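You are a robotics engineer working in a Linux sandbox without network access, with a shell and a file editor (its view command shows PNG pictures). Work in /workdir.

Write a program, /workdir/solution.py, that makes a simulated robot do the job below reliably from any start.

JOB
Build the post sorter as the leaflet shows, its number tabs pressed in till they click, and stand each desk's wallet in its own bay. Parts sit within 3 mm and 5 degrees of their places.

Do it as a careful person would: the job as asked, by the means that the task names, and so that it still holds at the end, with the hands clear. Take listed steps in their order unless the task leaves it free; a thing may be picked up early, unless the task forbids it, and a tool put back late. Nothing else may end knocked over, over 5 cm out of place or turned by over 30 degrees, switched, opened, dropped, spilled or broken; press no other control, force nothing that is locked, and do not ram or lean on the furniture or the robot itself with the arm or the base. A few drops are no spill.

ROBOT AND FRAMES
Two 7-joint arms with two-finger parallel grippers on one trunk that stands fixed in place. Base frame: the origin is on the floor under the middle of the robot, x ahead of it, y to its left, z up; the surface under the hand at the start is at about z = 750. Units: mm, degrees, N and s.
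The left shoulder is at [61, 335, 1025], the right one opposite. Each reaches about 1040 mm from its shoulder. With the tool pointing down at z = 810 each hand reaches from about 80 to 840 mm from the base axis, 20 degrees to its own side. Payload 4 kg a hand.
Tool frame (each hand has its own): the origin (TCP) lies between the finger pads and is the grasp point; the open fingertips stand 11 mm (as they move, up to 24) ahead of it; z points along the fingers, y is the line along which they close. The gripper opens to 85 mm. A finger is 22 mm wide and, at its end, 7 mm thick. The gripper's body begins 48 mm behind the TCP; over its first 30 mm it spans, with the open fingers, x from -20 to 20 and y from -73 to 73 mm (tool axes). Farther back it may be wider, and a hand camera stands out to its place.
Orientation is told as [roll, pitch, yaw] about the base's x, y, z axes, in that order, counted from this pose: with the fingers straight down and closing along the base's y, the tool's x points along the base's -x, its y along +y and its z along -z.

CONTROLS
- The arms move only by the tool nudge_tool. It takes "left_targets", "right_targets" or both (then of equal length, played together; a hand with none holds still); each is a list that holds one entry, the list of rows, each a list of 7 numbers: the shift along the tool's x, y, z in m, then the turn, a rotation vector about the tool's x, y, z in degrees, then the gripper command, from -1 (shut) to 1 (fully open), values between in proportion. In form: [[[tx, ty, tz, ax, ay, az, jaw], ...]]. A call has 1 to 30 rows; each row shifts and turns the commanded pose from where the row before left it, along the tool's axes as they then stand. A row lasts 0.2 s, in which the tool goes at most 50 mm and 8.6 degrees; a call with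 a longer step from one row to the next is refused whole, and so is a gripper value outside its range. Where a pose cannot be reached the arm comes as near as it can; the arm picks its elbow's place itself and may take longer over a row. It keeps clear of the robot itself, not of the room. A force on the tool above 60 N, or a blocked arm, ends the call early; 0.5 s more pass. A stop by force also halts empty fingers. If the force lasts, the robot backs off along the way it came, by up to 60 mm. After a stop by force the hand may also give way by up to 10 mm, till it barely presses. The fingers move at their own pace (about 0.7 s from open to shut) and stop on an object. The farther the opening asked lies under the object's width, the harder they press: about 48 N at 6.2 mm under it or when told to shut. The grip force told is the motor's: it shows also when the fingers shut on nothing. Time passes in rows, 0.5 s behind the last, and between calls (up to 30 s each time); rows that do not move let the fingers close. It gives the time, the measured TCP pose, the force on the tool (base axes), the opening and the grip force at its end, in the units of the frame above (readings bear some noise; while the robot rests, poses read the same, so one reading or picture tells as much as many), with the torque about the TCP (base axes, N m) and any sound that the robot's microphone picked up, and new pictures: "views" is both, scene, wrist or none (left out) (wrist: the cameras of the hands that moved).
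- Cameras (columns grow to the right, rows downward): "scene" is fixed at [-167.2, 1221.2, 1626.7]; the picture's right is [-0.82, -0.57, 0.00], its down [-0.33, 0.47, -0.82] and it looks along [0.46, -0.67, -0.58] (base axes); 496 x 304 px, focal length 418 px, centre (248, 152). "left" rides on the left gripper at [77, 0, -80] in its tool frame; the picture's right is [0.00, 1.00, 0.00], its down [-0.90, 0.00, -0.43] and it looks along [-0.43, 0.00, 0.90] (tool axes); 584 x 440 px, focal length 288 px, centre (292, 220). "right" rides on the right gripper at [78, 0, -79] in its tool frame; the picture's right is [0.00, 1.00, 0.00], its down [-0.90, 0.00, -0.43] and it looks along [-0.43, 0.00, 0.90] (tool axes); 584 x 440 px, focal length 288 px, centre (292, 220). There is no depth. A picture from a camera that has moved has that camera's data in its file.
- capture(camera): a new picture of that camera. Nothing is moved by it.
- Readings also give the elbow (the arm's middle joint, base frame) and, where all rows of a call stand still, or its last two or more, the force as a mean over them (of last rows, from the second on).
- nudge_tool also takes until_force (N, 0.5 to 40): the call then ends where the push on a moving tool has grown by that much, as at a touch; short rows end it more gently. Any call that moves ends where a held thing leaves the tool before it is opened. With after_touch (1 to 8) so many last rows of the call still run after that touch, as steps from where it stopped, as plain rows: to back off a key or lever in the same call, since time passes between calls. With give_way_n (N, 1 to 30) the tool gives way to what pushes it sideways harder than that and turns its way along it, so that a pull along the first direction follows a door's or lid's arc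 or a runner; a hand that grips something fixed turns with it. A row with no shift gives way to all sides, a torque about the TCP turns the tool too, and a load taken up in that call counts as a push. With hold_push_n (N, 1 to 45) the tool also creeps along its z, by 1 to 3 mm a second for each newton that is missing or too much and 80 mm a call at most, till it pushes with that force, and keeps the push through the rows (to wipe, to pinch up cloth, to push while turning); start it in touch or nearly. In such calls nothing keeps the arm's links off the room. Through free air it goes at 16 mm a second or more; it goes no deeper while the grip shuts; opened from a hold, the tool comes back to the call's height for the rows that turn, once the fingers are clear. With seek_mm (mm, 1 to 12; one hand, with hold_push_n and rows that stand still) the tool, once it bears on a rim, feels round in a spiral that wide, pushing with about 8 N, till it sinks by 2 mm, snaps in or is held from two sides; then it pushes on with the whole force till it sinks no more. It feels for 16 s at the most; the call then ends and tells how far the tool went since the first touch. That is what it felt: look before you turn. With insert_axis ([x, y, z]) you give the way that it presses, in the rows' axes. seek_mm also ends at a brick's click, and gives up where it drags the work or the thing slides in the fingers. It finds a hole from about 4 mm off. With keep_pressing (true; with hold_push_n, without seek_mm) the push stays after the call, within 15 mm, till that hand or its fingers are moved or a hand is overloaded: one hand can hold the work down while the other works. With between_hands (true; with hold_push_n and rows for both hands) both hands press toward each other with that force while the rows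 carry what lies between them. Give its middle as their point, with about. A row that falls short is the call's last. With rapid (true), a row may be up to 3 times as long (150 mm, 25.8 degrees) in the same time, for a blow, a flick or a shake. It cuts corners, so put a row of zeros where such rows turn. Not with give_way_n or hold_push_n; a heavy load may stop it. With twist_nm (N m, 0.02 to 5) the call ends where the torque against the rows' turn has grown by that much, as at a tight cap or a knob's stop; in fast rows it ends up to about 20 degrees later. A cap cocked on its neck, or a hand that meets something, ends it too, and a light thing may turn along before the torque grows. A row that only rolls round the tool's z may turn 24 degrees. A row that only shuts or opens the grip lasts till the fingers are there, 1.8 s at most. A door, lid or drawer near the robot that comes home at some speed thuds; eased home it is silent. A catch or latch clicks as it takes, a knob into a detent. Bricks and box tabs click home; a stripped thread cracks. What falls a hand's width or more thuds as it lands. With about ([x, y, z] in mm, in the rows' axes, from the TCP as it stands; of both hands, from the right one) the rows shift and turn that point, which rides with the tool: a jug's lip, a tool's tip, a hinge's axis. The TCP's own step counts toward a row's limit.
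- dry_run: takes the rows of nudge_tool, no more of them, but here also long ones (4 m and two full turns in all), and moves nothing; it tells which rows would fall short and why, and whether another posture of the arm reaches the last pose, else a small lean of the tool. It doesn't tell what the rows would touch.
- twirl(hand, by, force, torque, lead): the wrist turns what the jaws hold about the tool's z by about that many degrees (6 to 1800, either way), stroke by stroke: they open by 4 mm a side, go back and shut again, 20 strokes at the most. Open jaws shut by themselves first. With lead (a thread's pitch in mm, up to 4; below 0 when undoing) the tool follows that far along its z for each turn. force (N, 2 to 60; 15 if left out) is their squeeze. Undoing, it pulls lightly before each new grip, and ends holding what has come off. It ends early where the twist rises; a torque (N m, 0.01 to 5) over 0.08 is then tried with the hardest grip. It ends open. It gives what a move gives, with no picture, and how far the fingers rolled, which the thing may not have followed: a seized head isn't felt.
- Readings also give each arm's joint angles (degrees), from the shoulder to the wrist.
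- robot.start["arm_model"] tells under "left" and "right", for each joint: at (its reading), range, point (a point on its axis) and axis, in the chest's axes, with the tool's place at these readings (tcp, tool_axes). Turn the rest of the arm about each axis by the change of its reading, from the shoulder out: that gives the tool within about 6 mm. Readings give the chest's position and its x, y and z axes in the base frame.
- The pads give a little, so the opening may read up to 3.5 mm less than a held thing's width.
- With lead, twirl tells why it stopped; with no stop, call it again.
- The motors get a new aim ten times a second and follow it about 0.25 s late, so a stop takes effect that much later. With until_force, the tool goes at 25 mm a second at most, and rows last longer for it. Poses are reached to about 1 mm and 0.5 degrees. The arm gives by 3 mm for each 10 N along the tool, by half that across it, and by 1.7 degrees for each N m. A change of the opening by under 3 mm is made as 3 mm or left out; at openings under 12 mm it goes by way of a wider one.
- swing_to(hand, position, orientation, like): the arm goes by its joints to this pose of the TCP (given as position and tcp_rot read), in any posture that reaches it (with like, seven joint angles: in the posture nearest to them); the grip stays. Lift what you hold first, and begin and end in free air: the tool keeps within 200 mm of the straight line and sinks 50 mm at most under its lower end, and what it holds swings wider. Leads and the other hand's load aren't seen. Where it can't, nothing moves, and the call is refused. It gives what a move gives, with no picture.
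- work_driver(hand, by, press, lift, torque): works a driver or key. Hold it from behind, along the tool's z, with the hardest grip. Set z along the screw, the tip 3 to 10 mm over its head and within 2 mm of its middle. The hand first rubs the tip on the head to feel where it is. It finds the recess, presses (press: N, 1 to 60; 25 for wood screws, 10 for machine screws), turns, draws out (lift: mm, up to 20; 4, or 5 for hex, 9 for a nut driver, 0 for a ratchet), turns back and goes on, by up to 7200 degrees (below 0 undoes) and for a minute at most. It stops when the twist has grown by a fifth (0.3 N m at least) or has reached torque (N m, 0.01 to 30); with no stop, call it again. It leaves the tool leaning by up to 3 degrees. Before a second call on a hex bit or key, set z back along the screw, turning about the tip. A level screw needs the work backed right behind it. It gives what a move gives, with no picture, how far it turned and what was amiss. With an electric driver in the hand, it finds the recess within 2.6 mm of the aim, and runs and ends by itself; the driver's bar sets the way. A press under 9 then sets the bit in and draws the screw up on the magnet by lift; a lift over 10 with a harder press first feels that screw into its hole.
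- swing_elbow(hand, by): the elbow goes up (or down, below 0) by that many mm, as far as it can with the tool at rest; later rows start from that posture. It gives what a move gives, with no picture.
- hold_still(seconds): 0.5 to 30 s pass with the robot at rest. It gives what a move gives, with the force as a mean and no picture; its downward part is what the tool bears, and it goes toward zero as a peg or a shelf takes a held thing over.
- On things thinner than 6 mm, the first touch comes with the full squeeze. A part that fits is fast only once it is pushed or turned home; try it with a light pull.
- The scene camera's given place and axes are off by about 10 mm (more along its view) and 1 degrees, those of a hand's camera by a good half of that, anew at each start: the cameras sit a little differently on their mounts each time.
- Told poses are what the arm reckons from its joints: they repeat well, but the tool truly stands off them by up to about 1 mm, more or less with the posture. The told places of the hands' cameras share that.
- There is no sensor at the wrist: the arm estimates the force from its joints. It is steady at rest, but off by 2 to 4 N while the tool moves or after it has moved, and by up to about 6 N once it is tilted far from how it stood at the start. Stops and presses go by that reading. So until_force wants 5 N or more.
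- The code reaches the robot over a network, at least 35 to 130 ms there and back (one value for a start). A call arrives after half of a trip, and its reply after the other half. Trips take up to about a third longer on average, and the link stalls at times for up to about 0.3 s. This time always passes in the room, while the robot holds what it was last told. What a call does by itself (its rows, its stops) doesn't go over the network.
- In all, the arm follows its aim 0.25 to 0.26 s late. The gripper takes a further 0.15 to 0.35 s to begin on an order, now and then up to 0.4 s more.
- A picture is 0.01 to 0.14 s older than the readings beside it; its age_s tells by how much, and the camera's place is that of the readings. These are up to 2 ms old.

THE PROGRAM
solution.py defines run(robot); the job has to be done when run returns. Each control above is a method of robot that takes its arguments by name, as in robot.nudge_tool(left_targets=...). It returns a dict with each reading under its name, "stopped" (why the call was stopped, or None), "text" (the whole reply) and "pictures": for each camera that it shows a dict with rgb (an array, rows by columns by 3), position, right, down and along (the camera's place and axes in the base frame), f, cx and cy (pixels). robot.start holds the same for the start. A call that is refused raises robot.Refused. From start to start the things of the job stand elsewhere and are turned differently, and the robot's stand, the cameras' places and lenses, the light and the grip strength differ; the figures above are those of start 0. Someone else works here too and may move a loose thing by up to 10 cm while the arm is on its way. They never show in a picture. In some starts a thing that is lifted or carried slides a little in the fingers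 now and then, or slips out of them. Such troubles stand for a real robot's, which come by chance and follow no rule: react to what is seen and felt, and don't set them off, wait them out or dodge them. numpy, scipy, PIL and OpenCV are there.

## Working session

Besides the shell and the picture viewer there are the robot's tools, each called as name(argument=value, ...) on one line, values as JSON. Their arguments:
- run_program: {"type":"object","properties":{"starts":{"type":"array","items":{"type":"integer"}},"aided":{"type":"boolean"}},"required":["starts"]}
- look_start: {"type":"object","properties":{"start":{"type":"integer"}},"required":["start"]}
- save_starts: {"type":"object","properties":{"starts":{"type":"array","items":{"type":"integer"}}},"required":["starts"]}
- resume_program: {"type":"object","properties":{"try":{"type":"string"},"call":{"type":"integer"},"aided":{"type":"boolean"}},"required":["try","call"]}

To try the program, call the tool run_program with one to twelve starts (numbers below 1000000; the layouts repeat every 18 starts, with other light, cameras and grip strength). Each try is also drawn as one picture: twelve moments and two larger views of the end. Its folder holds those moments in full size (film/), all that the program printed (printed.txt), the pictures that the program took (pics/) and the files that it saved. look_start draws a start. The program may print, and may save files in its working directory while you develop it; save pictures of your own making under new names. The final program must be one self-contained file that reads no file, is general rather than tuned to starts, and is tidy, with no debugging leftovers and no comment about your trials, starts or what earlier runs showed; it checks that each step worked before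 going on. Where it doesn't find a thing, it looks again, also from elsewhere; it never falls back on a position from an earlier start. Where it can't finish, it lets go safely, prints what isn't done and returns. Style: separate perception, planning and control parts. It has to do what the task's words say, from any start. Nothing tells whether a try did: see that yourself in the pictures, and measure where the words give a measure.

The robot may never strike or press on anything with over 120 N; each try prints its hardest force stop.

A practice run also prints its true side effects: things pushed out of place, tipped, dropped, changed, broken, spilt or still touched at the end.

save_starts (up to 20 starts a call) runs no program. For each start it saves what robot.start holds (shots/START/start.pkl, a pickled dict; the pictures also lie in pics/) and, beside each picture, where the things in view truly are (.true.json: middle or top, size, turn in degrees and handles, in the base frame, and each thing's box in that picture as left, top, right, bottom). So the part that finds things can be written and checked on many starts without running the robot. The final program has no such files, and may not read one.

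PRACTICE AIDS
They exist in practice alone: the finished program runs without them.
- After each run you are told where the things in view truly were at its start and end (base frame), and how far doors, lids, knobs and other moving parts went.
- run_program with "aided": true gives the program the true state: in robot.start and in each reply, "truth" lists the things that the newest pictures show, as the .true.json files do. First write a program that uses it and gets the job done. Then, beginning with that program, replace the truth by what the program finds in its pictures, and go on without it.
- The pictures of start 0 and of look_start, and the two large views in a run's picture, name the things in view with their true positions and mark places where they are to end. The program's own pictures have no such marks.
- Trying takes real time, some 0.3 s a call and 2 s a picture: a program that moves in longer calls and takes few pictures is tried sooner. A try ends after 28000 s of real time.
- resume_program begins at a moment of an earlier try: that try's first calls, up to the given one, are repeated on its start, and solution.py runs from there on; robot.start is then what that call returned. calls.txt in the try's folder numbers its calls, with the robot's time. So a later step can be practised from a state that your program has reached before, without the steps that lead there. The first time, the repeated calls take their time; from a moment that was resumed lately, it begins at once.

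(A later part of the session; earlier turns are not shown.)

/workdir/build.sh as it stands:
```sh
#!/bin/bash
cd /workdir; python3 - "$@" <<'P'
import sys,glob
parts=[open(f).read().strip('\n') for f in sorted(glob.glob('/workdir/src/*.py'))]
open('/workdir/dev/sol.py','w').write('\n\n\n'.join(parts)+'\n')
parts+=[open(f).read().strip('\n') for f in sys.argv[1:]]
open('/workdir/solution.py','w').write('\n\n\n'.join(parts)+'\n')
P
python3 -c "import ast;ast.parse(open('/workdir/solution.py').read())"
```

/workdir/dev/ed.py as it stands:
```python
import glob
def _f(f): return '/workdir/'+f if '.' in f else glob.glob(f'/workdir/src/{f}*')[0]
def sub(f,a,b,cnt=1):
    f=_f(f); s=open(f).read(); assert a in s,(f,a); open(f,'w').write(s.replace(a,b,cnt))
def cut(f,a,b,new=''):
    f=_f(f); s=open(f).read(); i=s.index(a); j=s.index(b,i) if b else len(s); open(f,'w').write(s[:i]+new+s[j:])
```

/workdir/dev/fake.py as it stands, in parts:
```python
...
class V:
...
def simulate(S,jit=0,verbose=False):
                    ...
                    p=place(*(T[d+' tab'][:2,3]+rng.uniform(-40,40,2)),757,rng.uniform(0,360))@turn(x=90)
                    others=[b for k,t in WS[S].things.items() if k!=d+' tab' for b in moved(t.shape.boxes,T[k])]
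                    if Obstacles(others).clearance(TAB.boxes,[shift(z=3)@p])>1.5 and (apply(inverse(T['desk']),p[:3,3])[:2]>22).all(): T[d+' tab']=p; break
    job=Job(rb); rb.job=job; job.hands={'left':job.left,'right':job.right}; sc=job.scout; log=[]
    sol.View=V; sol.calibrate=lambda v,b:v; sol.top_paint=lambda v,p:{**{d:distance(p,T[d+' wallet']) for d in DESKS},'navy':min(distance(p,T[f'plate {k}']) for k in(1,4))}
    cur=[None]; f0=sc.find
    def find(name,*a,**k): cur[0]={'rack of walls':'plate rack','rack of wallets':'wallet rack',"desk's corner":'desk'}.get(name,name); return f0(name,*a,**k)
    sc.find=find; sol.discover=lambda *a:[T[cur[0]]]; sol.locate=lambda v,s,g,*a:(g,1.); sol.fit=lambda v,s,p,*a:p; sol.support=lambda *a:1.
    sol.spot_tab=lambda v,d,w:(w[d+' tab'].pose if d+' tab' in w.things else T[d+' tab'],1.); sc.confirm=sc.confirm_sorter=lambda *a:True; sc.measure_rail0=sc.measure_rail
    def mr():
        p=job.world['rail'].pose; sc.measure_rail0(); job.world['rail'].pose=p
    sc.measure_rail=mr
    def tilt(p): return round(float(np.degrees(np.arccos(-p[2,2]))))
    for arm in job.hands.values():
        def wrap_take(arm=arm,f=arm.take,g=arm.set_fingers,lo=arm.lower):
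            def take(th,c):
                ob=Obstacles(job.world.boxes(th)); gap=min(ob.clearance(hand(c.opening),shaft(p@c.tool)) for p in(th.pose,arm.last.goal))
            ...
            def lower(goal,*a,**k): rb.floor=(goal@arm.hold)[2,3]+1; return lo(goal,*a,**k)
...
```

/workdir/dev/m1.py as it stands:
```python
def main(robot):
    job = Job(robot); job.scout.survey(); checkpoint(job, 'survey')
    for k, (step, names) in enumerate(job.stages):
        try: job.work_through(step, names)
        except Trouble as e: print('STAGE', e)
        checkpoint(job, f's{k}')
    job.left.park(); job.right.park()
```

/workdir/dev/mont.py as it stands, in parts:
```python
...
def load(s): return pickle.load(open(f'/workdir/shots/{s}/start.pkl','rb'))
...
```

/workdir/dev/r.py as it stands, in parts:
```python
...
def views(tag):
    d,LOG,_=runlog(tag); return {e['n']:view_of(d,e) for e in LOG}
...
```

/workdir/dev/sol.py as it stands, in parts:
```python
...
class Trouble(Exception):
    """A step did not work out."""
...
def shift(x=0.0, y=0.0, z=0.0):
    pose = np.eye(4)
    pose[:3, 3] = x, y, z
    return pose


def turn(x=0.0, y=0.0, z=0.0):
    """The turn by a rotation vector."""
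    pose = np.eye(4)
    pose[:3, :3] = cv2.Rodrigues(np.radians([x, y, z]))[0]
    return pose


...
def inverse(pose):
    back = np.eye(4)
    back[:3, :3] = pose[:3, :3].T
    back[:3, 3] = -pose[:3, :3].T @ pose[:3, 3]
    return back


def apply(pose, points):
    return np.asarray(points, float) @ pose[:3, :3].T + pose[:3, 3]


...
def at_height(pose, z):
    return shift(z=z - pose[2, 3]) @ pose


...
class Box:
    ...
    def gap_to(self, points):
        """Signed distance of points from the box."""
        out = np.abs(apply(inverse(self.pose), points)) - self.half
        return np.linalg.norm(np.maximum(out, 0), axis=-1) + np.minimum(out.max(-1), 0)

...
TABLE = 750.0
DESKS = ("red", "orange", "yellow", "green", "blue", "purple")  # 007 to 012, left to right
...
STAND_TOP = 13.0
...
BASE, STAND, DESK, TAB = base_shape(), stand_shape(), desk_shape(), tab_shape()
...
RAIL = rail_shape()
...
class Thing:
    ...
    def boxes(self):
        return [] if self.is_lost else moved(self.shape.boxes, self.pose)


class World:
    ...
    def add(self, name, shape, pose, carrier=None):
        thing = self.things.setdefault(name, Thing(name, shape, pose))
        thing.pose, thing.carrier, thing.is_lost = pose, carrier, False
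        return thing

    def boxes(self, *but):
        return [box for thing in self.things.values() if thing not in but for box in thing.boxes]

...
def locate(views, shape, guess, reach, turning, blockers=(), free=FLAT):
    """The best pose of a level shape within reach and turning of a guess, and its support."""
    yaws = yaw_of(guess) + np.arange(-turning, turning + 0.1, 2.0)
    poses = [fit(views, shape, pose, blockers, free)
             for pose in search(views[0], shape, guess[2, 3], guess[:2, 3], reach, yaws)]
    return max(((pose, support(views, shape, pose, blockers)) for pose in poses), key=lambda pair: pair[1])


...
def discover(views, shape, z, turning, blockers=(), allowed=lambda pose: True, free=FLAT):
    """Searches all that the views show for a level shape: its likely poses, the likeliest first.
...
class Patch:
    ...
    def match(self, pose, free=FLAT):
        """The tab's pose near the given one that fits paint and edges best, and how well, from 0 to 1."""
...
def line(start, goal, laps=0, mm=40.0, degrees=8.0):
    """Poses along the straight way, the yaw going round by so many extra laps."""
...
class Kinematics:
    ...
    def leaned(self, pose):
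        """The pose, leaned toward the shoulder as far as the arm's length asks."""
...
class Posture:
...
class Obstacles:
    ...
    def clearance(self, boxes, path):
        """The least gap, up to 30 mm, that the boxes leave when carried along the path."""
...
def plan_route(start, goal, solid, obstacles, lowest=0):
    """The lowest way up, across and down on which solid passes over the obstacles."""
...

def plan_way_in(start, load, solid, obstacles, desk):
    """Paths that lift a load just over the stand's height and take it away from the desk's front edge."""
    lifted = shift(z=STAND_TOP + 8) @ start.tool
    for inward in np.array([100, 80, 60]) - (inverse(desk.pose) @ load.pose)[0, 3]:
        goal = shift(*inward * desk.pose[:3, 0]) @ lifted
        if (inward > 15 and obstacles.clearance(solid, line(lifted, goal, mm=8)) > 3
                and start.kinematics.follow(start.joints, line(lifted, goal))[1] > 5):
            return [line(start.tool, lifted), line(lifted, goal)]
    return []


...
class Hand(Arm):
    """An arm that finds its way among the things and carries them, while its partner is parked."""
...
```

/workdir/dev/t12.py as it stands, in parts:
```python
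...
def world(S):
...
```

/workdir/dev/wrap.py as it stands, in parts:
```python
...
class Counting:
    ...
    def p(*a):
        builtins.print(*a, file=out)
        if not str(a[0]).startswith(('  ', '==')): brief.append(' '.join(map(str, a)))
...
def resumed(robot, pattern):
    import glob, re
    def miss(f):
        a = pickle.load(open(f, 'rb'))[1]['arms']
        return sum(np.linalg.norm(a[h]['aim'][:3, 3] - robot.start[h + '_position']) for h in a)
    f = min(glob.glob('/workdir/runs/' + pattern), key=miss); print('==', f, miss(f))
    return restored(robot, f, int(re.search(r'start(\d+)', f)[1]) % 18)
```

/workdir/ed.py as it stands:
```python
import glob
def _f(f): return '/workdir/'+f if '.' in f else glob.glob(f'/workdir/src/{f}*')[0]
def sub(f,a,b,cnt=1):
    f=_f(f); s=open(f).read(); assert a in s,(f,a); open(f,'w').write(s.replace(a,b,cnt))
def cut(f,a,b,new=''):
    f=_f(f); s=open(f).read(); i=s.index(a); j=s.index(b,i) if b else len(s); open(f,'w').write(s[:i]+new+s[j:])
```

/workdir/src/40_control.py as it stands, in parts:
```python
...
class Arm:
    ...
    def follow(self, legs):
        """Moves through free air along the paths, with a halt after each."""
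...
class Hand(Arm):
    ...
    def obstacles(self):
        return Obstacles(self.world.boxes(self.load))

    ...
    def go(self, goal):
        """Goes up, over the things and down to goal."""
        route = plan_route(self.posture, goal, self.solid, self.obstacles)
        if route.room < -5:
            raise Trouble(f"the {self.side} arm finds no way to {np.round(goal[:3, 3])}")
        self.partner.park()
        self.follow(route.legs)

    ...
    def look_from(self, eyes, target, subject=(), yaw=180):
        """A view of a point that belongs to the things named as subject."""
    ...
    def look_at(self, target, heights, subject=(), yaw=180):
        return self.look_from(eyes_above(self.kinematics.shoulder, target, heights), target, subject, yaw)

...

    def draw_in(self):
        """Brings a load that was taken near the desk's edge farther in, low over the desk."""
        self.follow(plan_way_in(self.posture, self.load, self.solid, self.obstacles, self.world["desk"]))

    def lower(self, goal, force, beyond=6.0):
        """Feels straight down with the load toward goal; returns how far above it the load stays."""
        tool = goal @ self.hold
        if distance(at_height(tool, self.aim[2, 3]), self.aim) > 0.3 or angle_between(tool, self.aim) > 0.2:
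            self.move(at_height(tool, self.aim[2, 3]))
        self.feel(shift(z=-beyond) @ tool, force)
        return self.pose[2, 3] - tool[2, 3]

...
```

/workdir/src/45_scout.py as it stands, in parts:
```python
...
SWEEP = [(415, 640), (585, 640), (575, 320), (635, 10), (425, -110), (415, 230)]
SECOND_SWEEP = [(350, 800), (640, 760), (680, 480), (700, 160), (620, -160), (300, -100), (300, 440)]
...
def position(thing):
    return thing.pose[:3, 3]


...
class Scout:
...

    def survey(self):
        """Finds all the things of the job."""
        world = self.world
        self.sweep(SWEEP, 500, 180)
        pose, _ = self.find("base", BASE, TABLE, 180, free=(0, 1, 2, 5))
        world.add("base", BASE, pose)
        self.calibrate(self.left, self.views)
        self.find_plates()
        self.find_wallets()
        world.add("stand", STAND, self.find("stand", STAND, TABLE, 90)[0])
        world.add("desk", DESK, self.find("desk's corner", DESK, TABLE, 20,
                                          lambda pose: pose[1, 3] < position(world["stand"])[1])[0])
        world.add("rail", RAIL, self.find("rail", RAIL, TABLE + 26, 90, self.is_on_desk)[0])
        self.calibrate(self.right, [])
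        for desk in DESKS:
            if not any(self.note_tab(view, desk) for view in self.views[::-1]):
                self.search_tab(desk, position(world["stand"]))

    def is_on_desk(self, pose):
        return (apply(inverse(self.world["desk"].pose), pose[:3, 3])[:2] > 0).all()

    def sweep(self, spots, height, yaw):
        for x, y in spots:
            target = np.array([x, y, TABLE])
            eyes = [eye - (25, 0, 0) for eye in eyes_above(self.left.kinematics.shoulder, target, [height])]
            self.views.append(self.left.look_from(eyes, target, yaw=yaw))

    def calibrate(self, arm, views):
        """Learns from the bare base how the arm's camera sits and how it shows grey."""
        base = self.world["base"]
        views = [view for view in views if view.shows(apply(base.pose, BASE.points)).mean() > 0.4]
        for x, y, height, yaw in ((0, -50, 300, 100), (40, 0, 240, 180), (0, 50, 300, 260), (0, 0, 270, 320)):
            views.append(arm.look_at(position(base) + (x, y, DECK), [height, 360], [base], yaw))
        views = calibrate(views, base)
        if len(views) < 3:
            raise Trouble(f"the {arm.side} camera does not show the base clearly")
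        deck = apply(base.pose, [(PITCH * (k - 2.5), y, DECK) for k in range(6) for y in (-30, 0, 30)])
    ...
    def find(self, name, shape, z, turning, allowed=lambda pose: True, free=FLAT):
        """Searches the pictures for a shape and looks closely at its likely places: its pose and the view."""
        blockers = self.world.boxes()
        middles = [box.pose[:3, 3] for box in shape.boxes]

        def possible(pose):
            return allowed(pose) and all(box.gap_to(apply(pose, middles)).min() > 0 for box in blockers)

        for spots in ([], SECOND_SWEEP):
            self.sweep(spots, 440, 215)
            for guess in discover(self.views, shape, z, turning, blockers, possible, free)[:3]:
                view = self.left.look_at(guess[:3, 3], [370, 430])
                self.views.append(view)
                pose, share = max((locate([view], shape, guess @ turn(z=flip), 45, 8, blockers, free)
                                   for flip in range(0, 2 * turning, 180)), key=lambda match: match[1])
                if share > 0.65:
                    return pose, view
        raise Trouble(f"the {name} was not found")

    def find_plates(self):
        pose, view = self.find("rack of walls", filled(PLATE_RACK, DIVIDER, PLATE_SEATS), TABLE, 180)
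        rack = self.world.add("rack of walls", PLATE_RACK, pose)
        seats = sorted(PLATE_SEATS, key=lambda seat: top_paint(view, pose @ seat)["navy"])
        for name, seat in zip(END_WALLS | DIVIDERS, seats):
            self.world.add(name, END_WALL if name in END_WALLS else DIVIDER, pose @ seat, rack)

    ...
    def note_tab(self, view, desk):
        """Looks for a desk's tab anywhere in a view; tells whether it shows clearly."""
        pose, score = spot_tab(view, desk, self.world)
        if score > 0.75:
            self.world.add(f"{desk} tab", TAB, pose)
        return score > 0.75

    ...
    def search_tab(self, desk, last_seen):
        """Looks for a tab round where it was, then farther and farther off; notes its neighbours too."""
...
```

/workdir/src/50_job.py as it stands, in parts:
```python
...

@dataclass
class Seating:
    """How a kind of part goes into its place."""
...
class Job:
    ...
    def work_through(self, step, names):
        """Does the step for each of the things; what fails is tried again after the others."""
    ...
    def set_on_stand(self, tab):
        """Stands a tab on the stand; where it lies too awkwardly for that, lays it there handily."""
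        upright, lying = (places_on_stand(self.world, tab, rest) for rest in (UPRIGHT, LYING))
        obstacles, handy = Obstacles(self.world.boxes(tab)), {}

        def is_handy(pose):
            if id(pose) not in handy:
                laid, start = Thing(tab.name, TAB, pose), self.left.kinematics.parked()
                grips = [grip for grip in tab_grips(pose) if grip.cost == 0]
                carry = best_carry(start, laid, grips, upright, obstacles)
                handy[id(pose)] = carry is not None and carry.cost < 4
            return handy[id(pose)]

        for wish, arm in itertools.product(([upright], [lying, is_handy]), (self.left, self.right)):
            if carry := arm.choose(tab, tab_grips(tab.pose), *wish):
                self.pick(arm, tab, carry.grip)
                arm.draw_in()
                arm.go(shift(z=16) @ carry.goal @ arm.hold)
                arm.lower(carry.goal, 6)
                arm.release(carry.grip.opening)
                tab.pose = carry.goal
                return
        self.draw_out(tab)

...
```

```bash
cd /workdir && cat > /tmp/e2.py <<'E'
from ed import *
cut('45','    def survey(self):','    def is_on_desk','''    def survey(self):
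        """Finds all the things of the job."""
        for step in (self.find_base, self.find_plates, self.find_wallets, self.find_stand, self.find_rail,
                     lambda: self.calibrate(self.right, [])):
            try:
                step()
            except Trouble as trouble:
                print(f"Looking again, as {trouble}.")
                self.views = []
                self.sweep(SWEEP, 460, 150)
                step()
        self.find_tabs()

    def find_base(self):
        pose, _ = self.find("base", BASE, TABLE, 180, free=(0, 1, 2, 5))
        self.world.add("base", BASE, pose)
        self.calibrate(self.left, self.views)

    def find_stand(self):
        stand = self.world.add("stand", STAND, self.find("stand", STAND, TABLE, 90)[0])
        corner, _ = self.find("desk", DESK, TABLE, 20, lambda pose: pose[1, 3] < position(stand)[1])
        self.world.add("desk", DESK, corner)

    def find_rail(self):
        self.world.add("rail", RAIL, self.find("rail", RAIL, TABLE + 26, 90, self.is_on_desk)[0])

    def find_tabs(self):
        """A tab that is not found now is searched for again when its turn comes."""
        stand = self.world["stand"]
        for desk in DESKS:
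            self.world.add(f"{desk} tab", TAB, stand.pose).is_lost = True
            with contextlib.suppress(Trouble):
                if not any(self.note_tab(view, desk) for view in self.views[::-1]):
                    self.search_tab(desk, position(stand))

''')
cut('45','''        blockers = self.world.boxes()
        middles''','    def find_plates','''        blockers = self.world.boxes(self.world.things.get(name))
        middles = [box.pose[:3, 3] for box in shape.boxes]

        def possible(pose):
            return allowed(pose) and all(box.gap_to(apply(pose, middles)).min() > 0 for box in blockers)

        best, best_share = None, 0.5
        for spots, height, yaw in (([] if self.views else SWEEP, 500, 180), (SECOND_SWEEP, 440, 215)):
            self.sweep(spots, height, yaw)
            for guess in discover(self.views, shape, z, turning, blockers, possible, free)[:3]:
                view = self.left.look_at(guess[:3, 3], [370, 430])
                self.views.append(view)
                pose, share = max((locate([view], shape, guess @ turn(z=flip), 45, 8, blockers, free)
                                   for flip in range(0, 2 * turning, 180)), key=lambda match: match[1])
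                if share > best_share:
                    best, best_share = (pose, view), share
                if share > 0.65:
                    return best
        if best is None:
            raise Trouble(f"the {name} was not found")
        return best

''')
sub('45','''            self.views.append(self.left.look_from(eyes, target, yaw=yaw))
''','''            with contextlib.suppress(Trouble):  # a spot that is out of reach is left out
                self.views.append(self.left.look_from(eyes, target, yaw=yaw))
''')
E
python3 /tmp/e2.py && ./build.sh dev/wrap.py dev/m1.py && cd dev && sed -i "s/,\"desk's corner\":'desk'//" fake.py && OMP_NUM_THREADS=1 timeout 570 python3 fake.py 0 2>&1 | cut -c1-260 | head -30
```

```text
 0/0 t=320 cpu=143 swings=3 worst=4 rai | !!red tab: there is no way to take the red tab !!red tab: there is no way to take the red tab !!orange tab: there is no way to take the orange tab !!orange tab: there is no way to take the orange tab !!yellow tab: ther
 1/0 t=325 cpu=147 swings=3 worst=17 rai | !!red tab: there is no way to take the red tab !!red tab: there is no way to take the red tab !!orange tab: there is no way to take the orange tab !!orange tab: there is no way to take the orange tab !!yellow tab: the
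 2/0 t=327 cpu=128 swings=3 worst=14 rai | !!red tab: there is no way to take the red tab !!red tab: there is no way to take the red tab !!orange tab: there is no way to take the orange tab !!orange tab: there is no way to take the orange tab !!yellow tab: the
 3/0 t=327 cpu=142 swings=3 worst=11 rai | !!red tab: there is no way to take the red tab !!red tab: there is no way to take the red tab !!orange tab: there is no way to take the orange tab !!orange tab: there is no way to take the orange tab !!yellow tab: the
 4/0 t=349 cpu=133 swings=3 worst=11 rai | !!red tab: there is no way to take the red tab !!red tab: there is no way to take the red tab !!orange tab: there is no way to take the orange tab !!orange tab: there is no way to take the orange tab !!yellow tab: the
 5/0 t=322 cpu=142 swings=3 worst=20 rai | !!red tab: there is no way to take the red tab !!red tab: there is no way to take the red tab !!orange tab: there is no way to take the orange tab !!orange tab: there is no way to take the orange tab !!yellow tab: the
 6/0 t=338 cpu=146 swings=3 worst=21 rai | !!red tab: there is no way to take the red tab !!red tab: there is no way to take the red tab !!orange tab: there is no way to take the orange tab !!orange tab: there is no way to take the orange tab !!yellow tab: the
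 7/0 t=334 cpu=137 swings=3 worst=10 rai | !!red tab: there is no way to take the red tab !!red tab: there is no way to take the red tab !!orange tab: there is no way to take the orange tab !!orange tab: there is no way to take the orange tab !!yellow tab: the
```

```bash
cd /workdir/dev && sed -i "s/if d+' tab' in w.things else/if d+' tab' in w.things and not w[d+' tab'].is_lost else/" fake.py && OMP_NUM_THREADS=1 timeout 570 python3 fake.py 0 2>&1 | cut -c1-200 | head -30
```

```text
 0/0 t=915 cpu=23 swings=8 worst=4 rai | redLt12(g2.4) redt45 red oraLt12 orat45 ora yelLt12 yelt45 yel greRt35 gre blut45[c8] blu purDRAGr120 purt45 pur | red ora yel gre blu pur |
 1/0 t=945 cpu=42 swings=5 worst=12 rai | redt45 red orat45[c8] ora yelLt12[c12] yelt35 yel gret35 gre bluL blut35 blu purLt24(g2.3)[c17] purt35 pur | red ora yel gre blu pur |
 2/0 t=992 cpu=30 swings=6 worst=4 rai | redDRAGr96 redt35(g1.0) red oraLt12 orat45 ora yelLt35 yelt35 yel greLt35 gret35 gre bluLt24 blut35 blu purL purt35 pur | red ora yel gre blu pur |
 3/0 t=933 cpu=19 swings=8 worst=11 rai | redt35 red !!orange tab: there is no way to take the orange tab !!orange tab: there is no way to take the orange tab yelt35 yel greLt12 gret35 gre bluL blut35
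 4/0 t=868 cpu=13 swings=4 worst=6 rai | redt35 red orat35 ora yelt35(g0.5) yel gret35 gre blut55 blu purL purt35 pur | redt15(g2.3)[c8] orat28[c13] yelt15(g2.3)[c8] gret15(g2.3)[c8] blut15(g2.3)[c8] 
 5/0 t=920 cpu=17 swings=4 worst=16 rai | redL redt35 red orat35(g0.6)[c8] ora yelt45[c8] yel greLt24 gret35 gre bluLt12 blut35 blu purL purt35 pur | red orat15(g2.3)[c8] yel gret15(g2.3)[c8] blu pur 
 6/0 t=989 cpu=36 swings=8 worst=4 rai | redLt12 redt45 red orat35 ora yelLt24 yelt45 yel gret35 gre bluDRAGr132 bluL blut45 blu purLt24 purt45 pur | red ora yel gre blu pur |
 7/0 t=842 cpu=12 swings=6 worst=7 rai | redt35 red orat35 ora yelt35(g0.8) yel gret35 gre bluRt35(g2.3) blu purt35 pur | red orat28[c13] yel gre blu pur |
 8/0 t=875 cpu=13 swings=4 worst=12 rai | redt35(g2.2) red orat45 ora yelt35 yel gret35(g0.6)[c8] gre bluL blut35 blu purt35 pur | red orat15(g2.3)[c8] yel gre blu pur |
 9/0 t=991 cpu=21 swings=8 worst=6 rai | !!red tab: there is no way to take the red tab !!red tab: there is no way to take the red tab oraRt35 ora yelL yelt35 yel gret45 gre bluL blut35 blu purLt12 pu
10/0 t=985 cpu=31 swings=6 worst=5 rai | redLt12(g2.1)[c12] redt35(g2.4) red orat45 ora yelL yelt35 yel greLt12 gret35 gre bluLt12 blut35 blu purLt24 purt35 pur | red ora yel gre blu pur |
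11/0 t=899 cpu=21 swings=8 worst=4 rai | redt35(g0.6)[c8] red orat35 ora yelt35(g0.6)[c8] yel greRt55 gre blut35 blu purt35 pur | red orat15(g2.3)[c8] yel gre blu pur |
12/0 t=888 cpu=16 swings=9 worst=9 rai | redRt35(g1.8) red orat35[c8] ora yelLt12 yelt35 yel greRt45 gre blu purt35 pur | red orat15(g2.3)[c8] yel gret15(g2.3)[c8] blu pur |
13/0 t=953 cpu=33 swings=6 worst=6 rai | redt35 red oraL orat35 ora yelt35 yel greDRAGr60 greL gret45 gre bluL blut45 blu purt45(g1.1)[c13] pur | red orat15(g2.3)[c8] yel gre blu pur |
14/0 t=978 cpu=20 swings=8 worst=7 rai | redt35(g0.6)[c8] red oraL orat35 ora yelDRAGr84 yelL yelt35 yel gret35(g2.4)[c13] gre blut35 blu purRt35 pur | red ora yel gre blu pur |
15/0 t=1009 cpu=31 swings=8 worst=10 rai | redRt35 red oraLt12 orat45 ora yelL yelt45 yel greLt12 gret45 gre bluL blut45 blu purDRAGr60 purRL purt45 pur | red ora yel gre blu pur |
16/0 t=945 cpu=17 swings=4 worst=14 rai | redL redt35 red oraL orat35 ora yelL[c12] yelt35 !!yellow tab: the left arm finds no way to [411. -27. 807.] yelt45 yel greL gret35 gre bluLt12 blut35 blu pur
17/0 t=917 cpu=15 swings=6 worst=12 rai | redt35 red orat35 ora yelDRAGr48 yelL yelt35 yel greLt12 gret35 gre blut35 blu purL purt35 pur | redt15(g2.3)[c8] orat15(g2.3)[c8] yel gret15(g2.3)[c8] blu pu
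```

```bash
cd /workdir && cat > /tmp/e3.py <<'E'
from ed import *
cut('32','def plan_way_in','@dataclass\nclass Grip','''def plan_way_in(start, load, goal, solid, obstacles, desk):
    """Paths that lift a load just over the stand's height and take it away from the desk's front edge."""
    lifted = shift(z=STAND_TOP + 8) @ start.tool
    for inward in np.array([100, 80, 60]) - (inverse(desk.pose) @ load.pose)[0, 3]:
        inner = shift(*inward * desk.pose[:3, 0]) @ lifted
        if inward > 15 and obstacles.clearance(solid, line(lifted, inner, mm=8)) > 3:
            joints, room = start.kinematics.follow(start.joints, line(lifted, inner))
            if room > 5 and plan_route(Posture(start.kinematics, joints, inner), goal, solid, obstacles).room > 0:
                return [line(start.tool, lifted), line(lifted, inner)]
    return []


''')
cut('40','    def draw_in(self):','    def lower(self','''    def bring(self, goal):
        """Carries the load to just above goal; from near the desk's edge it first comes in low."""
        tool = shift(z=16) @ goal @ self.hold
        self.follow(plan_way_in(self.posture, self.load, tool, self.solid, self.obstacles, self.world["desk"]))
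        self.go(tool)

''')
sub('50','''                arm.draw_in()
                arm.go(shift(z=16) @ carry.goal @ arm.hold)
''','''                arm.bring(carry.goal)
''')
E
python3 /tmp/e3.py; grep -h "checkpoint s2" runs/022_start{28,31}/trace.txt; cat > dev/m2.py <<'E'
def main(robot):
    job = resumed(robot, '022_start*/ck_s2.pkl'); Counting.limit = 1300
    step, names = job.stages[3]
    job.work_through(step, names[:3])
E
./build.sh dev/wrap.py dev/m2.py; cd dev;  OMP_NUM_THREADS=1 timeout 570 python3 fake.py 0 16 2>&1 | cut -c1-200 | head -30
```

```text
== checkpoint s2 call 237 t=410.9
== checkpoint s2 call 250 t=418.5
16/0 t=945 cpu=17 swings=4 worst=14 rai | redL redt35 red oraL orat35 ora yelL[c12] yelt35 !!yellow tab: the left arm finds no way to [411. -27. 807.] yelt45 yel greL gret35 gre bluLt12 blut35 blu pur
```

```bash
cd /workdir/dev && cat > t50.py <<'E'
from fake import *
import sol
pr=sol.plan_route; go=sol.Hand.go
def g(self,goal):
    r=pr(self.posture,goal,self.solid,self.obstacles)
    if r.room<0:
        print(self.load and self.load.name, r.room, len(r.legs), self.aim[:3].round(2), self.joints.round(), goal[:3].round(2), self.width)
        for h in sol.CROSSING_HEIGHTS:
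            f,s=(self.kinematics.leaned(at_height(p,max(h,p[2,3]))) for p in (self.aim,goal))
            print(h,self.obstacles.clearance(self.solid,[f]),self.obstacles.clearance(self.solid,[s]), pr(self.posture,goal,self.solid,self.obstacles,h).room)
    return go(self,goal)
sol.Hand.go=g
print(simulate(16)[:100])
E
OMP_NUM_THREADS=1 python3 t50.py | head -30
```

```text
yellow tab -122.7305145159416 3 [[ -0.43   0.85   0.3  418.97]
 [  0.7    0.52  -0.49 -67.93]
 [ -0.57  -0.    -0.82 791.05]] [  53.   41.   14.  123. -136.   24.  -33.] [[  0.27   0.88   0.39 411.31]
 [  0.5   -0.48   0.72 -27.25]
 [  0.82  -0.    -0.57 807.46]] 34.0
812 20.94846042680626 20.538759063447515 -122.7305145159416
830 30.0 30.0 -122.7305145159416
850 30.0 30.0 -115.15765321917823
870 30.0 30.0 -118.15741052245161
900 30.0 30.0 -121.44537510107897
930 30.0 30.0 -124.43339477259696
990 30.0 30.0 -129.42994084900585
1050 30.0 30.0 -134.7863213916714
16/0 t=945 cpu=20 swings=4 worst=14 rai | redL redt35 red oraL orat35 ora yelL[c12] yelt35 !!yellow 
```

resume_program(try="022_start28", call=237)

```text
start 28: the program ran to its end; ended at 1264 s after 343 calls; force stops 0; side effects: none; picture: runs/023_start28/film.png
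truly, at the start (base frame, mm): sorter base middle [443.0, 341.0, 766.0], turned -81.0 degrees; bay divider middle [456.0, 750.0, 809.0], turned -75.0 degrees; end wall middle [465.0, 718.0, 809.0], turned -75.0 degrees; bay divider middle [473.0, 686.0, 809.0], turned -75.0 degrees; bay divider middle [482.0, 654.0, 809.0], turned -75.0 degrees; end wall middle [490.0, 622.0, 809.0], turned -75.0 degrees; bay divider middle [499.0, 590.0, 809.0], turned -75.0 degrees; bay divider middle [507.0, 558.0, 809.0], turned -75.0 degrees; comb rail middle [299.0, 628.0, 763.0], turned -98.0 degrees; red post wallet middle [583.0, 38.0, 811.0], turned -73.0 degrees; orange post wallet middle [605.0, -35.0, 811.0], turned -73.0 degrees; yellow post wallet middle [550.0, 147.0, 811.0], turned -73.0 degrees; green post wallet middle [594.0, 1.0, 811.0], turned -73.0 degrees; blue post wallet middle [561.0, 110.0, 811.0], turned -73.0 degrees; purple post wallet middle [572.0, 74.0, 811.0], turned -73.0 degrees; red number tab middle [604.0, -132.0, 757.0], turned 109.0 degrees
truly, at the end (base frame, mm): sorter base middle [443.0, 341.0, 766.0], turned -81.0 degrees; bay divider middle [451.0, 428.0, 811.0], turned -81.0 degrees; end wall middle [444.0, 469.0, 811.0], turned -81.0 degrees; bay divider middle [457.0, 386.0, 811.0], turned -81.0 degrees; bay divider middle [464.0, 344.0, 811.0], turned -81.0 degrees; end wall middle [483.0, 220.0, 811.0], turned -81.0 degrees; bay divider middle [470.0, 303.0, 811.0], turned -81.0 degrees; bay divider middle [477.0, 262.0, 811.0], turned -81.0 degrees; comb rail middle [545.0, 357.0, 862.0], turned -81.0 degrees; red post wallet middle [583.0, 38.0, 811.0], turned -73.0 degrees; orange post wallet middle [605.0, -35.0,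 811.0], turned -73.0 degrees; yellow post wallet middle [550.0, 147.0, 811.0], turned -73.0 degrees; green post wallet middle [594.0, 1.0, 811.0], turned -73.0 degrees; blue post wallet middle [561.0, 110.0, 811.0], turned -73.0 degrees; purple post wallet middle [572.0, 74.0, 811.0], turned -73.0 degrees; red number tab middle [320.0, 429.0, 777.0], turned -81.0 degrees
red tab: the fingers did not shut on the red tab
red tab: the red tab cannot be stood up
red tab: the red tab is not where it was
real 1448 calls 580 {'nudge_tool': 829, 'capture': 22, 'swing_to': 90}
```

resume_program(try="022_start31", call=250)

```text
start 31: the program ran to its end; ended at 783 s after 197 calls; force stops 0; side effects: none; picture: runs/024_start31/film.png
truly, at the start (base frame, mm): sorter base middle [460.0, 236.0, 766.0], turned -9.0 degrees; bay divider middle [599.0, 607.0, 809.0], turned -72.0 degrees; end wall middle [609.0, 575.0, 809.0], turned -72.0 degrees; bay divider middle [619.0, 544.0, 809.0], turned -72.0 degrees; bay divider middle [629.0, 513.0, 809.0], turned -72.0 degrees; end wall middle [639.0, 481.0, 809.0], turned -72.0 degrees; bay divider middle [650.0, 450.0, 809.0], turned -72.0 degrees; bay divider middle [660.0, 418.0, 809.0], turned -72.0 degrees; comb rail middle [440.0, 593.0, 763.0], turned 75.0 degrees; red post wallet middle [547.0, -134.0, 811.0], turned -98.0 degrees; orange post wallet middle [537.0, -209.0, 811.0], turned -98.0 degrees; yellow post wallet middle [562.0, -21.0, 811.0], turned -98.0 degrees; green post wallet middle [542.0, -172.0, 811.0], turned -98.0 degrees; blue post wallet middle [557.0, -59.0, 811.0], turned -98.0 degrees; purple post wallet middle [552.0, -96.0, 811.0], turned -98.0 degrees;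 red number tab middle [351.0, 75.0, 757.0], turned -92.0 degrees
truly, at the end (base frame, mm): sorter base middle [459.0, 237.0, 766.0], turned -9.0 degrees; bay divider middle [379.0, 270.0, 811.0], turned -9.0 degrees; end wall middle [586.0, 237.0, 811.0], turned -9.0 degrees; bay divider middle [420.0, 263.0, 811.0], turned -9.0 degrees; bay divider middle [462.0, 257.0, 811.0], turned -9.0 degrees; end wall middle [337.0, 276.0, 811.0], turned -9.0 degrees; bay divider middle [545.0, 244.0, 811.0], turned -9.0 degrees; bay divider middle [503.0, 250.0, 811.0], turned -9.0 degrees; comb rail middle [475.0, 338.0, 862.0], turned -9.0 degrees; red post wallet middle [547.0, -134.0, 811.0], turned -98.0 degrees; orange post wallet middle [537.0, -209.0, 811.0], turned -98.0 degrees; yellow post wallet middle [562.0, -21.0, 811.0], turned -98.0 degrees; green post wallet middle [542.0, -172.0, 811.0], turned -98.0 degrees; blue post wallet middle [557.0, -59.0, 811.0], turned -98.0 degrees; purple post wallet middle [552.0, -96.0, 811.0], turned -98.0 degrees; red number tab middle [338.0, 146.0, 777.0], turned 171.0 degrees
range tab: the orange tab slipped out of the fingers
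orange tab: the fingertips did not come down on the orange tab
orange tab: the fingertips did not come down on the orange tab
orange tab: the fingertips did not come down on the orange tab
orange tab: there is no way to take the orange tab
Traceback (most recent call last):
  File "solution.py", line 2033, in run
    try: main(Counting(robot))
         ~~~~^^^^^^^^^^^^^^^^^
  File "solution.py", line 2048, in main
    job.work_through(step, names[:3])
    ~~~~~~~~~~~~~~~~^^^^^^^^^^^^^^^^^
  File "solution.py", line 1777, in work_through
    raise Trouble(f"no try did for: {', '.join(names)}")
<run_path>.Trouble: no try did for: orange tab

real 355 calls 447 {'nudge_tool': 289, 'capture': 11, 'swing_to': 15}
```

```bash
cd /workdir; cut -c1-170 runs/023_start28/trace.txt | head -90
```

```text
== /workdir/runs/022_start28/ck_s2.pkl 1.147353850745022
  244 confirm red tab True [0.0, 0.0, -0.2, 0.0, 0.3, 0.0] sup 0.77
red tab: the fingers did not shut on the red tab
  250 confirm red tab False [-50.0, 0.0, 77.2, -0.0, 16.0, 0.0] sup 0.71
  254 swing left [2.5, -0.1, 3.6, 0.2, -1.0, 0.0, 1.0]
  258 confirm red tab True [0.7, 0.0, -0.1, -0.0, 0.3, 0.0] sup 0.66
  262 drag red tab [82.7, 69.4] right
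  264 confirm red tab False [-9.2, 3.5, -20.4, 89.9, 3.6, -3.6] sup 0.86
  267 swing right [0.8, -0.2, 1.2, 0.2, -0.4, -0.2, 0.3]
  271 confirm red tab True [0.4, 0.2, 0.0, 0.0, -0.0, 0.1] sup 0.74
  275 drag red tab [-8.2, 22.6] right
  277 confirm red tab True [2.7, -2.9, 0.0, 0.0, -0.0, 0.4] sup 0.68
  280 swing right [1.1, -0.1, 1.6, 0.1, -0.4, -0.1, 0.3]
  284 confirm red tab True [-0.5, 1.0, 0.0, -0.0, -0.0, 0.0] sup 0.76
  288 drag red tab [-23.6, 4.2] right
  290 confirm red tab True [-3.8, -0.2, 0.0, -0.0, -0.0, 0.8] sup 0.86
  293 swing right [2.1, -0.2, 3.1, 0.5, -1.0, -0.4, 1.1]
  298 confirm red tab True [0.1, -0.4, 0.0, 0.0, -0.0, 0.3] sup 0.69
  302 drag red tab [-23.6, -4.2] right
  304 confirm red tab True [-0.3, 2.7, 0.0, -0.0, -0.0, 0.1] sup 0.67
  307 swing right [1.0, -0.1, 1.3, 0.2, -0.3, 0.0, 0.2]
  312 confirm red tab True [-0.3, -0.1, 0.0, 0.0, -0.0, 0.3] sup 0.69
  316 drag red tab [-22.6, -8.2] right
  318 confirm red tab True [-1.0, 2.5, 0.0, 0.0, 0.0, -0.8] sup 0.71
  321 swing right [1.5, 0.0, 1.9, -0.1, -0.4, 0.2, 0.3]
  326 confirm red tab True [-0.1, 0.2, 0.0, 0.0, 0.0, -0.2] sup 0.72
  330 drag red tab [24.0, 0.0] right
  332 confirm red tab True [4.5, -2.5, 0.0, 0.0, -0.0, 0.1] sup 0.66
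  335 swing right [1.8, -0.1, 2.5, 0.0, -0.8, 0.0, 0.6]
  340 confirm red tab True [-0.3, 0.0, 0.0, 0.0, 0.0, -0.1] sup 0.70
  344 drag red tab [-22.6, -8.2] right
  346 confirm red tab True [1.0, -1.2, 0.0, 0.0, 0.0, -1.3] sup 0.70
  349 swing right [1.6, 0.1, 2.5, 0.1, -0.9, 0.0, 0.6]
  354 confirm red tab True [0.2, -0.0, 0.0, 0.0, -0.0, 0.2] sup 0.70
  358 drag red tab [24.0, 0.0] right
  360 confirm red tab True [0.7, -1.0, 0.0, 0.0, 0.0, -0.9] sup 0.70
red tab: the red tab cannot be stood up
  364 swing right [1.4, -0.2, 1.6, 0.3, -0.2, -0.3, 0.4]
  368 confirm orange tab True [0.5, 0.0, 0.4, 0.0, 0.4, 0.0] sup 0.90
  370 take orange tab left tilt 55 w 33.9/34.0 cost 0 off [-1.0, 0.0, -0.3, 0.0, 0.2, -0.0] t=780
  377 lower above -0.1 err [0.0, 0.2, -0.1, -0.0, 0.1, -0.1] F [-0.5, 1.0, 2.9] 
  383 confirm orange tab True [-0.4, 0.5, 0.0, 0.0, 0.0, -0.7] sup 0.95
  385 take orange tab left tilt 0 w 14.0/14.0 cost 0 off [0.2, 0.0, -0.1, 0.0, 0.0, 0.0] t=810
  390 confirm_sorter True [0.0, 0.9, 0.0, 0.0, 0.0, -0.1]
  392 lower above 2.8 err [0.1, -0.2, 2.8, -0.1, 0.0, -0.2] F [-1.0, 0.4, 1.1] 
  398 heard snap
  400 press 25 above 1.4 snap
  403 confirm_sorter True [0.0, -0.1, 0.0, 0.0, 0.0, 0.1]
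  403 confirm orange tab True [-0.5, -0.1, 0.0, 0.0, 0.0, 0.6] sup 1.00
  409 confirm yellow tab True [-0.1, 0.0, 0.2, 0.0, 0.4, 0.0] sup 0.83
  411 take yellow tab left tilt 0 w 31.1/31.0 cost 4 off [0.1, 0.0, -0.3, -0.0, 0.1, -0.0] t=846
  415 lower above -0.1 err [-0.4, -0.1, -0.3, 0.0, -0.1, -0.1] F [0.4, 1.2, -0.4] 
  421 confirm yellow tab True [-0.2, 0.0, -1.1, 0.0, -0.9, -0.0] sup 0.76
  423 take yellow tab left tilt 35 w 33.9/34.0 cost 0 off [-0.0, -0.0, -0.0, -0.0, -0.0, 0.0] t=869
  428 lower above -1.2 err [-0.3, -0.3, -1.1, -0.1, 0.1, -0.1] F [-1.7, 1.2, 1.9] 
  434 confirm yellow tab True [-0.0, -0.5, 0.0, 0.0, 0.0, -0.4] sup 0.89
  436 take yellow tab left tilt 0 w 14.0/14.0 cost 0 off [0.3, 0.0, -0.3, 0.0, 0.1, 0.0] t=897
  441 confirm_sorter True [0.1, 0.2, 0.0, 0.0, 0.0, -0.1]
  443 lower above 8.4 err [-0.4, -0.0, 8.4, -0.0, 0.2, 0.1] F [0.1, 2.2, 1.2] 
  444 heard snap
  444 seek above 1.4 err [-0.2, 0.5, 1.4, 0.1, 0.1, 0.0] F [-1.2, 2.1, 2.4] snap t=2.8
  449 confirm_sorter True [0.0, -0.3, 0.0, 0.0, 0.0, 0.0]
  449 confirm yellow tab True [-0.5, -0.0, 0.0, 0.0, 0.0, 0.1] sup 1.00
  451 confirm red tab False [0.0, 0.0, 0.0, 0.0, 0.0, 0.0] sup 0.00
  460 confirm red tab True [0.1, 0.1, 0.0, 0.0, 0.0, -1.6] sup 0.74
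  462 take red tab left tilt 35 w 36.4/36.4 cost 12 off [0.3, -0.0, 0.2, 0.0, -0.1, 0.0] t=934
  466 lower above -0.1 err [-1.0, 1.4, -0.1, 0.2, 0.2, -0.0] F [-2.5, 2.2, 2.1] 
  472 confirm red tab False [-0.4, -0.1, -10.0, 1.8, -180.0, -0.0] sup 0.90
red tab: the red tab is not where it was
  474 confirm red tab True [0.1, 0.0, 0.0, 0.0, -0.0, 0.0] sup 0.90
  477 swing left [-1.1, 0.2, -1.8, -0.1, 0.7, 0.2, -0.5]
  481 confirm red tab True [0.5, -0.5, 0.0, 0.0, 0.0, -0.3] sup 0.62
  485 drag red tab [24.0, 0.0] right
  487 confirm red tab False [-4.6, 7.0, 0.0, 0.0, -0.0, 1.0] sup 0.63
  490 swing right [1.7, 0.2, 2.5, 0.0, -0.7, 0.1, 0.8]
  494 confirm red tab True [-0.0, 0.1, 0.0, 0.0, 0.0, -0.0] sup 0.65
  498 drag red tab [24.0, 0.0] right
  500 confirm red tab True [-5.2, 4.3, 0.0, 0.0, -0.0, 1.2] sup 0.65
  503 swing right [1.2, 0.1, 1.7, -0.2, -0.4, 0.3, 0.6]
  511 confirm red tab True [0.4, 0.4, 0.0, 0.0, -0.0, 1.1] sup 0.72
  515 drag red tab [24.0, 0.0] right
  517 confirm red tab True [-4.1, 5.2, 0.0, 0.0, -0.0, 0.4] sup 0.65
  520 swing right [0.8, -0.1, 1.4, 0.1, -0.6, 0.0, 0.8]
  527 confirm red tab True [-0.1, -0.0, 0.0, 0.0, 0.0, -0.3] sup 0.65
  531 drag red tab [24.0, 0.0] right
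  533 confirm red tab False [3.2, -17.7, 16.5, -88.7, -17.9, 17.9] sup 0.94
  537 swing right [1.4, 0.0, 2.0, 0.1, -0.6, 0.0, 0.6]
  541 confirm red tab True [-0.4, 0.0, 0.7, 0.0, -0.6, -0.0] sup 0.75
  543 take red tab left tilt 35 w 33.9/34.0 cost 0 off [-0.1, 0.0, 0.5, 0.0, 0.0, 0.0] t=1209
  549 lower above 0.2 err [0.1, 0.0, 0.2, -0.0, 0.2, 0.1] F [-1.7, 1.6, 1.7] 
```

```bash
cd /workdir && cut -c1-170 runs/024_start31/trace.txt | head -70
```

```text
== /workdir/runs/022_start31/ck_s2.pkl 0.2422545701652482
  255 confirm red tab True [0.4, 0.0, -0.5, 0.0, -0.1, -0.0] sup 0.79
red tab: the fingers did not shut on the red tab
  261 confirm red tab False [16.5, 0.0, -54.4, 0.0, -4.9, -0.0] sup 0.82
  264 confirm red tab True [-0.3, 0.0, 0.6, 0.0, -0.8, -0.0] sup 0.65
  266 take red tab left tilt 35 w 34.0/34.0 cost 0 off [-1.0, -0.0, -0.6, 0.0, -0.2, -0.0] t=452
  272 lower above 0.7 err [0.3, 0.7, 0.7, -0.2, -0.0, 0.2] F [-0.4, -0.3, 0.1] 
  281 confirm red tab True [-0.6, 0.7, 0.0, 0.0, 0.0, 0.2] sup 0.77
  283 take red tab left tilt 0 w 13.9/14.0 cost 0 off [-0.7, 0.0, -0.5, 0.0, -0.1, 0.0] t=493
  288 confirm_sorter True [0.7, 1.7, 0.0, 0.0, 0.0, -0.1]
  290 lower above 3.1 err [-0.7, 0.3, 3.1, 0.0, -0.2, 0.0] F [-1.5, 1.0, 0.5] 
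  299 press 25 above 2.6 
  302 heard snap
  305 press 45 above 1.3 snap
  308 confirm_sorter True [-0.1, -0.2, 0.0, 0.0, 0.0, -0.0]
  308 confirm red tab True [0.8, -0.1, 0.0, 0.0, 0.0, -0.6] sup 0.89
  315 confirm orange tab True [0.5, 0.0, -0.5, -0.0, 0.8, 0.0] sup 0.80
  317 take orange tab left tilt 0 w 30.7/31.0 cost 4 off [0.3, 0.0, -0.3, -0.0, 0.1, -0.0] t=541
  323 lower above 0.2 err [0.2, 0.2, -0.2, 0.1, 0.1, -0.3] F [0.6, 1.0, 0.6] 
  329 confirm orange tab True [-0.5, 0.0, -0.7, 0.0, 0.4, 0.0] sup 0.88
  331 take orange tab left tilt 35 w 34.0/34.0 cost 0 off [0.8, 0.0, -0.7, 0.0, -0.1, 0.0] t=563
orange tab: the left arm finds no way to [ 351. -118.  807.]
  334 lower above -0.2 err [0.5, -0.2, -0.2, -0.0, -0.2, 0.2] F [-0.8, 1.3, 1.3] 
  338 confirm orange tab True [0.9, 0.0, -0.5, 0.0, 0.4, 0.0] sup 0.90
  341 confirm orange tab True [0.1, 0.0, 0.3, 0.0, -0.3, -0.0] sup 0.88
  343 take orange tab left tilt 35 w 34.0/34.0 cost 0 off [-0.3, -0.0, 0.5, 0.0, -0.1, -0.0] t=580
  348 lower above -0.0 err [-0.0, -1.4, 0.0, -0.1, 0.0, -0.2] F [-0.8, 1.4, -0.1] 
  354 confirm orange tab True [0.4, -0.5, 0.0, 0.0, 0.0, 0.2] sup 0.81
  356 take orange tab left tilt 0 w 13.9/14.0 cost 0 off [0.4, 0.0, -0.5, 0.0, 0.1, 0.0] t=610
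orange tab: the orange tab slipped out of the fingers
  362 confirm yellow tab True [0.0, 0.0, 0.2, 0.0, -1.7, -0.0] sup 0.89
  364 take yellow tab left tilt 35 w 34.0/34.0 cost 0 off [0.4, 0.0, -0.5, 0.0, 0.0, 0.0] t=624
  370 lower above -0.1 err [-0.9, -0.4, -0.1, -0.1, -0.1, -0.0] F [-1.6, 1.3, -0.5] 
  376 confirm yellow tab True [-0.2, -0.2, 0.0, 0.0, 0.0, -0.1] sup 0.83
  378 take yellow tab left tilt 0 w 13.9/14.0 cost 0 off [0.0, 0.0, -0.5, 0.0, 0.2, 0.0] t=648
  383 confirm_sorter True [0.0, 0.0, 0.0, 0.0, 0.0, 0.0]
  385 lower above 8.8 err [0.2, -0.5, 8.8, 0.1, -0.1, -0.0] F [-1.3, 0.1, -0.5] 
  386 seek above 2.9 err [-0.6, -0.1, 2.9, 0.2, 0.1, -0.1] F [-1.7, -0.6, -0.5]  t=3.6
  395 press 25 above 2.4 
  398 heard snap
  402 press 45 above 1.3 snap
  405 confirm_sorter True [-0.2, -0.1, 0.0, 0.0, 0.0, -0.0]
  405 confirm yellow tab True [0.8, -0.1, 0.0, 0.0, 0.0, 0.1] sup 1.00
  411 swing left [-0.9, 0.1, -1.1, -0.2, 0.2, 0.1, -0.2]
  416 confirm orange tab True [3.7, 0.0, -1.3, 0.0, 14.1, 0.0] sup 0.54
orange tab: the fingertips did not come down on the orange tab
  421 confirm orange tab False [2.4, 0.0, -3.4, -0.0, 91.3, 0.0] sup 0.54
  424 swing right [1.8, 0.2, 2.6, -0.3, -0.7, 0.4, 0.8]
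  429 confirm orange tab True [0.3, 0.0, 0.2, 0.0, 2.2, 0.0] sup 0.47
orange tab: the fingertips did not come down on the orange tab
  434 confirm orange tab True [-0.3, 0.0, -0.4, 0.0, -2.9, -0.0] sup 0.57
  437 swing right [1.3, 0.1, 1.7, -0.1, -0.5, 0.2, 0.3]
  442 confirm orange tab True [-0.4, 0.0, 0.2, 0.0, -0.7, -0.0] sup 0.48
orange tab: the fingertips did not come down on the orange tab
  447 confirm orange tab True [1.3, 4.2, -2.2, 12.4, -1.5, 7.4] sup 0.64
orange tab: there is no way to take the orange tab
Traceback (most recent call last):
  File "solution.py", line 2033, in run
    try: main(Counting(robot))
         ~~~~^^^^^^^^^^^^^^^^^
  File "solution.py", line 2048, in main
    job.work_through(step, names[:3])
    ~~~~~~~~~~~~~~~~^^^^^^^^^^^^^^^^^
  File "solution.py", line 1777, in work_through
    raise Trouble(f"no try did for: {', '.join(names)}")
<run_path>.Trouble: no try did for: orange tab
```

```bash
cd /workdir/dev && cat r.py | head -40; python3 r.py 024_start31 3 1 "orange tab" 354 416 421 429 442 447 2>&1 | head
```

```text
from t import *
import os
def rundir(tag): return sorted(glob.glob(f'/workdir/runs/{tag}*'))[-1]
def runlog(tag):
    d=rundir(tag); LOG,CALLS=pickle.load(open(d+'/log.pkl','rb')); [LOG.extend(pickle.load(open(f,'rb'))) for f in sorted(glob.glob(d+'/log?.pkl'))]; return d,LOG,CALLS
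def view_of(d,e,off=0):
    if 'pic' in e: pic={**e['pic'],'rgb':cv2.imdecode(e['pic']['rgb'],1)}
    else:
        f=sorted(glob.glob(d+'/pics/*left.png'))[1:][[x['n'] for x in runlog(os.path.basename(d))[1]].index(e['n'])]
        pic=json.load(open(f[:-3]+'json')); pic['rgb']=cv2.imread(f)[...,::-1]
    v=View(pic,e['tool'],e['width'],e['mount'],e.get('grey')); v.raw=pic['rgb']; v.things={k:(getattr(sol,s) if s else None,p) for k,(p,s) in e['things'].items()}; v.n=e['n']; v.load=e['load']
    return v
def views(tag):
    d,LOG,_=runlog(tag); return {e['n']:view_of(d,e) for e in LOG}
def overlay(v,names=None,sc=2,crop=None):
    items=[(s,p) for k,(s,p) in v.things.items() if s is not None and len(s.points) and (names is None or any(n in k for n in names))]
    im=None; raw=v.raw
    im=cv2.resize(v.raw,None,fx=sc,fy=sc,interpolation=cv2.INTER_CUBIC)[...,::-1].copy()
    allb=[b.grown(-.3) for k,(s,p) in v.things.items() if s is not None for b in moved(s.boxes,p)]
    for shape,pose in items:
        P=apply(pose,shape.points); seen=v.shows(P,allb)
        for u in v.project(P[seen]): cv2.circle(im,tuple((((u+.5)*sc-.5)*16).astype(int)),10,(255,0,255),-1,cv2.LINE_AA,4)
    for k,(s,p) in v.things.items():
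        if 'tab' in k and (names is None or any(n in k for n in names)):
            for b in moved(s.boxes,p):
                h=cv2.convexHull((((v.project(apply(b.pose,b.half*CORNERS))+.5)*sc-.5)*16).astype(np.int32)); cv2.polylines(im,[h],True,(255,255,0),1,cv2.LINE_AA,4)
    if crop: im=im[int(crop[1]*sc):int(crop[3]*sc),int(crop[0]*sc):int(crop[2]*sc)]
    cv2.putText(im,str(v.n),(4,18),0,.6,(0,255,0),2)
    return im
if __name__=='__main__':
    tag,cols,sc,names=sys.argv[1],int(sys.argv[2]),float(sys.argv[3]),sys.argv[4]
    d,LOG,_=runlog(tag); L={e['n']:e for e in LOG}; ims=[]
    for a in sys.argv[5:]:
        n,*c=a.split(':'); ims.append(overlay(view_of(d,L[int(n)]),None if names=='*' else names.split(','),sc,tuple(map(int,c[0].split(','))) if c else None))
    show(ims,cols)
```

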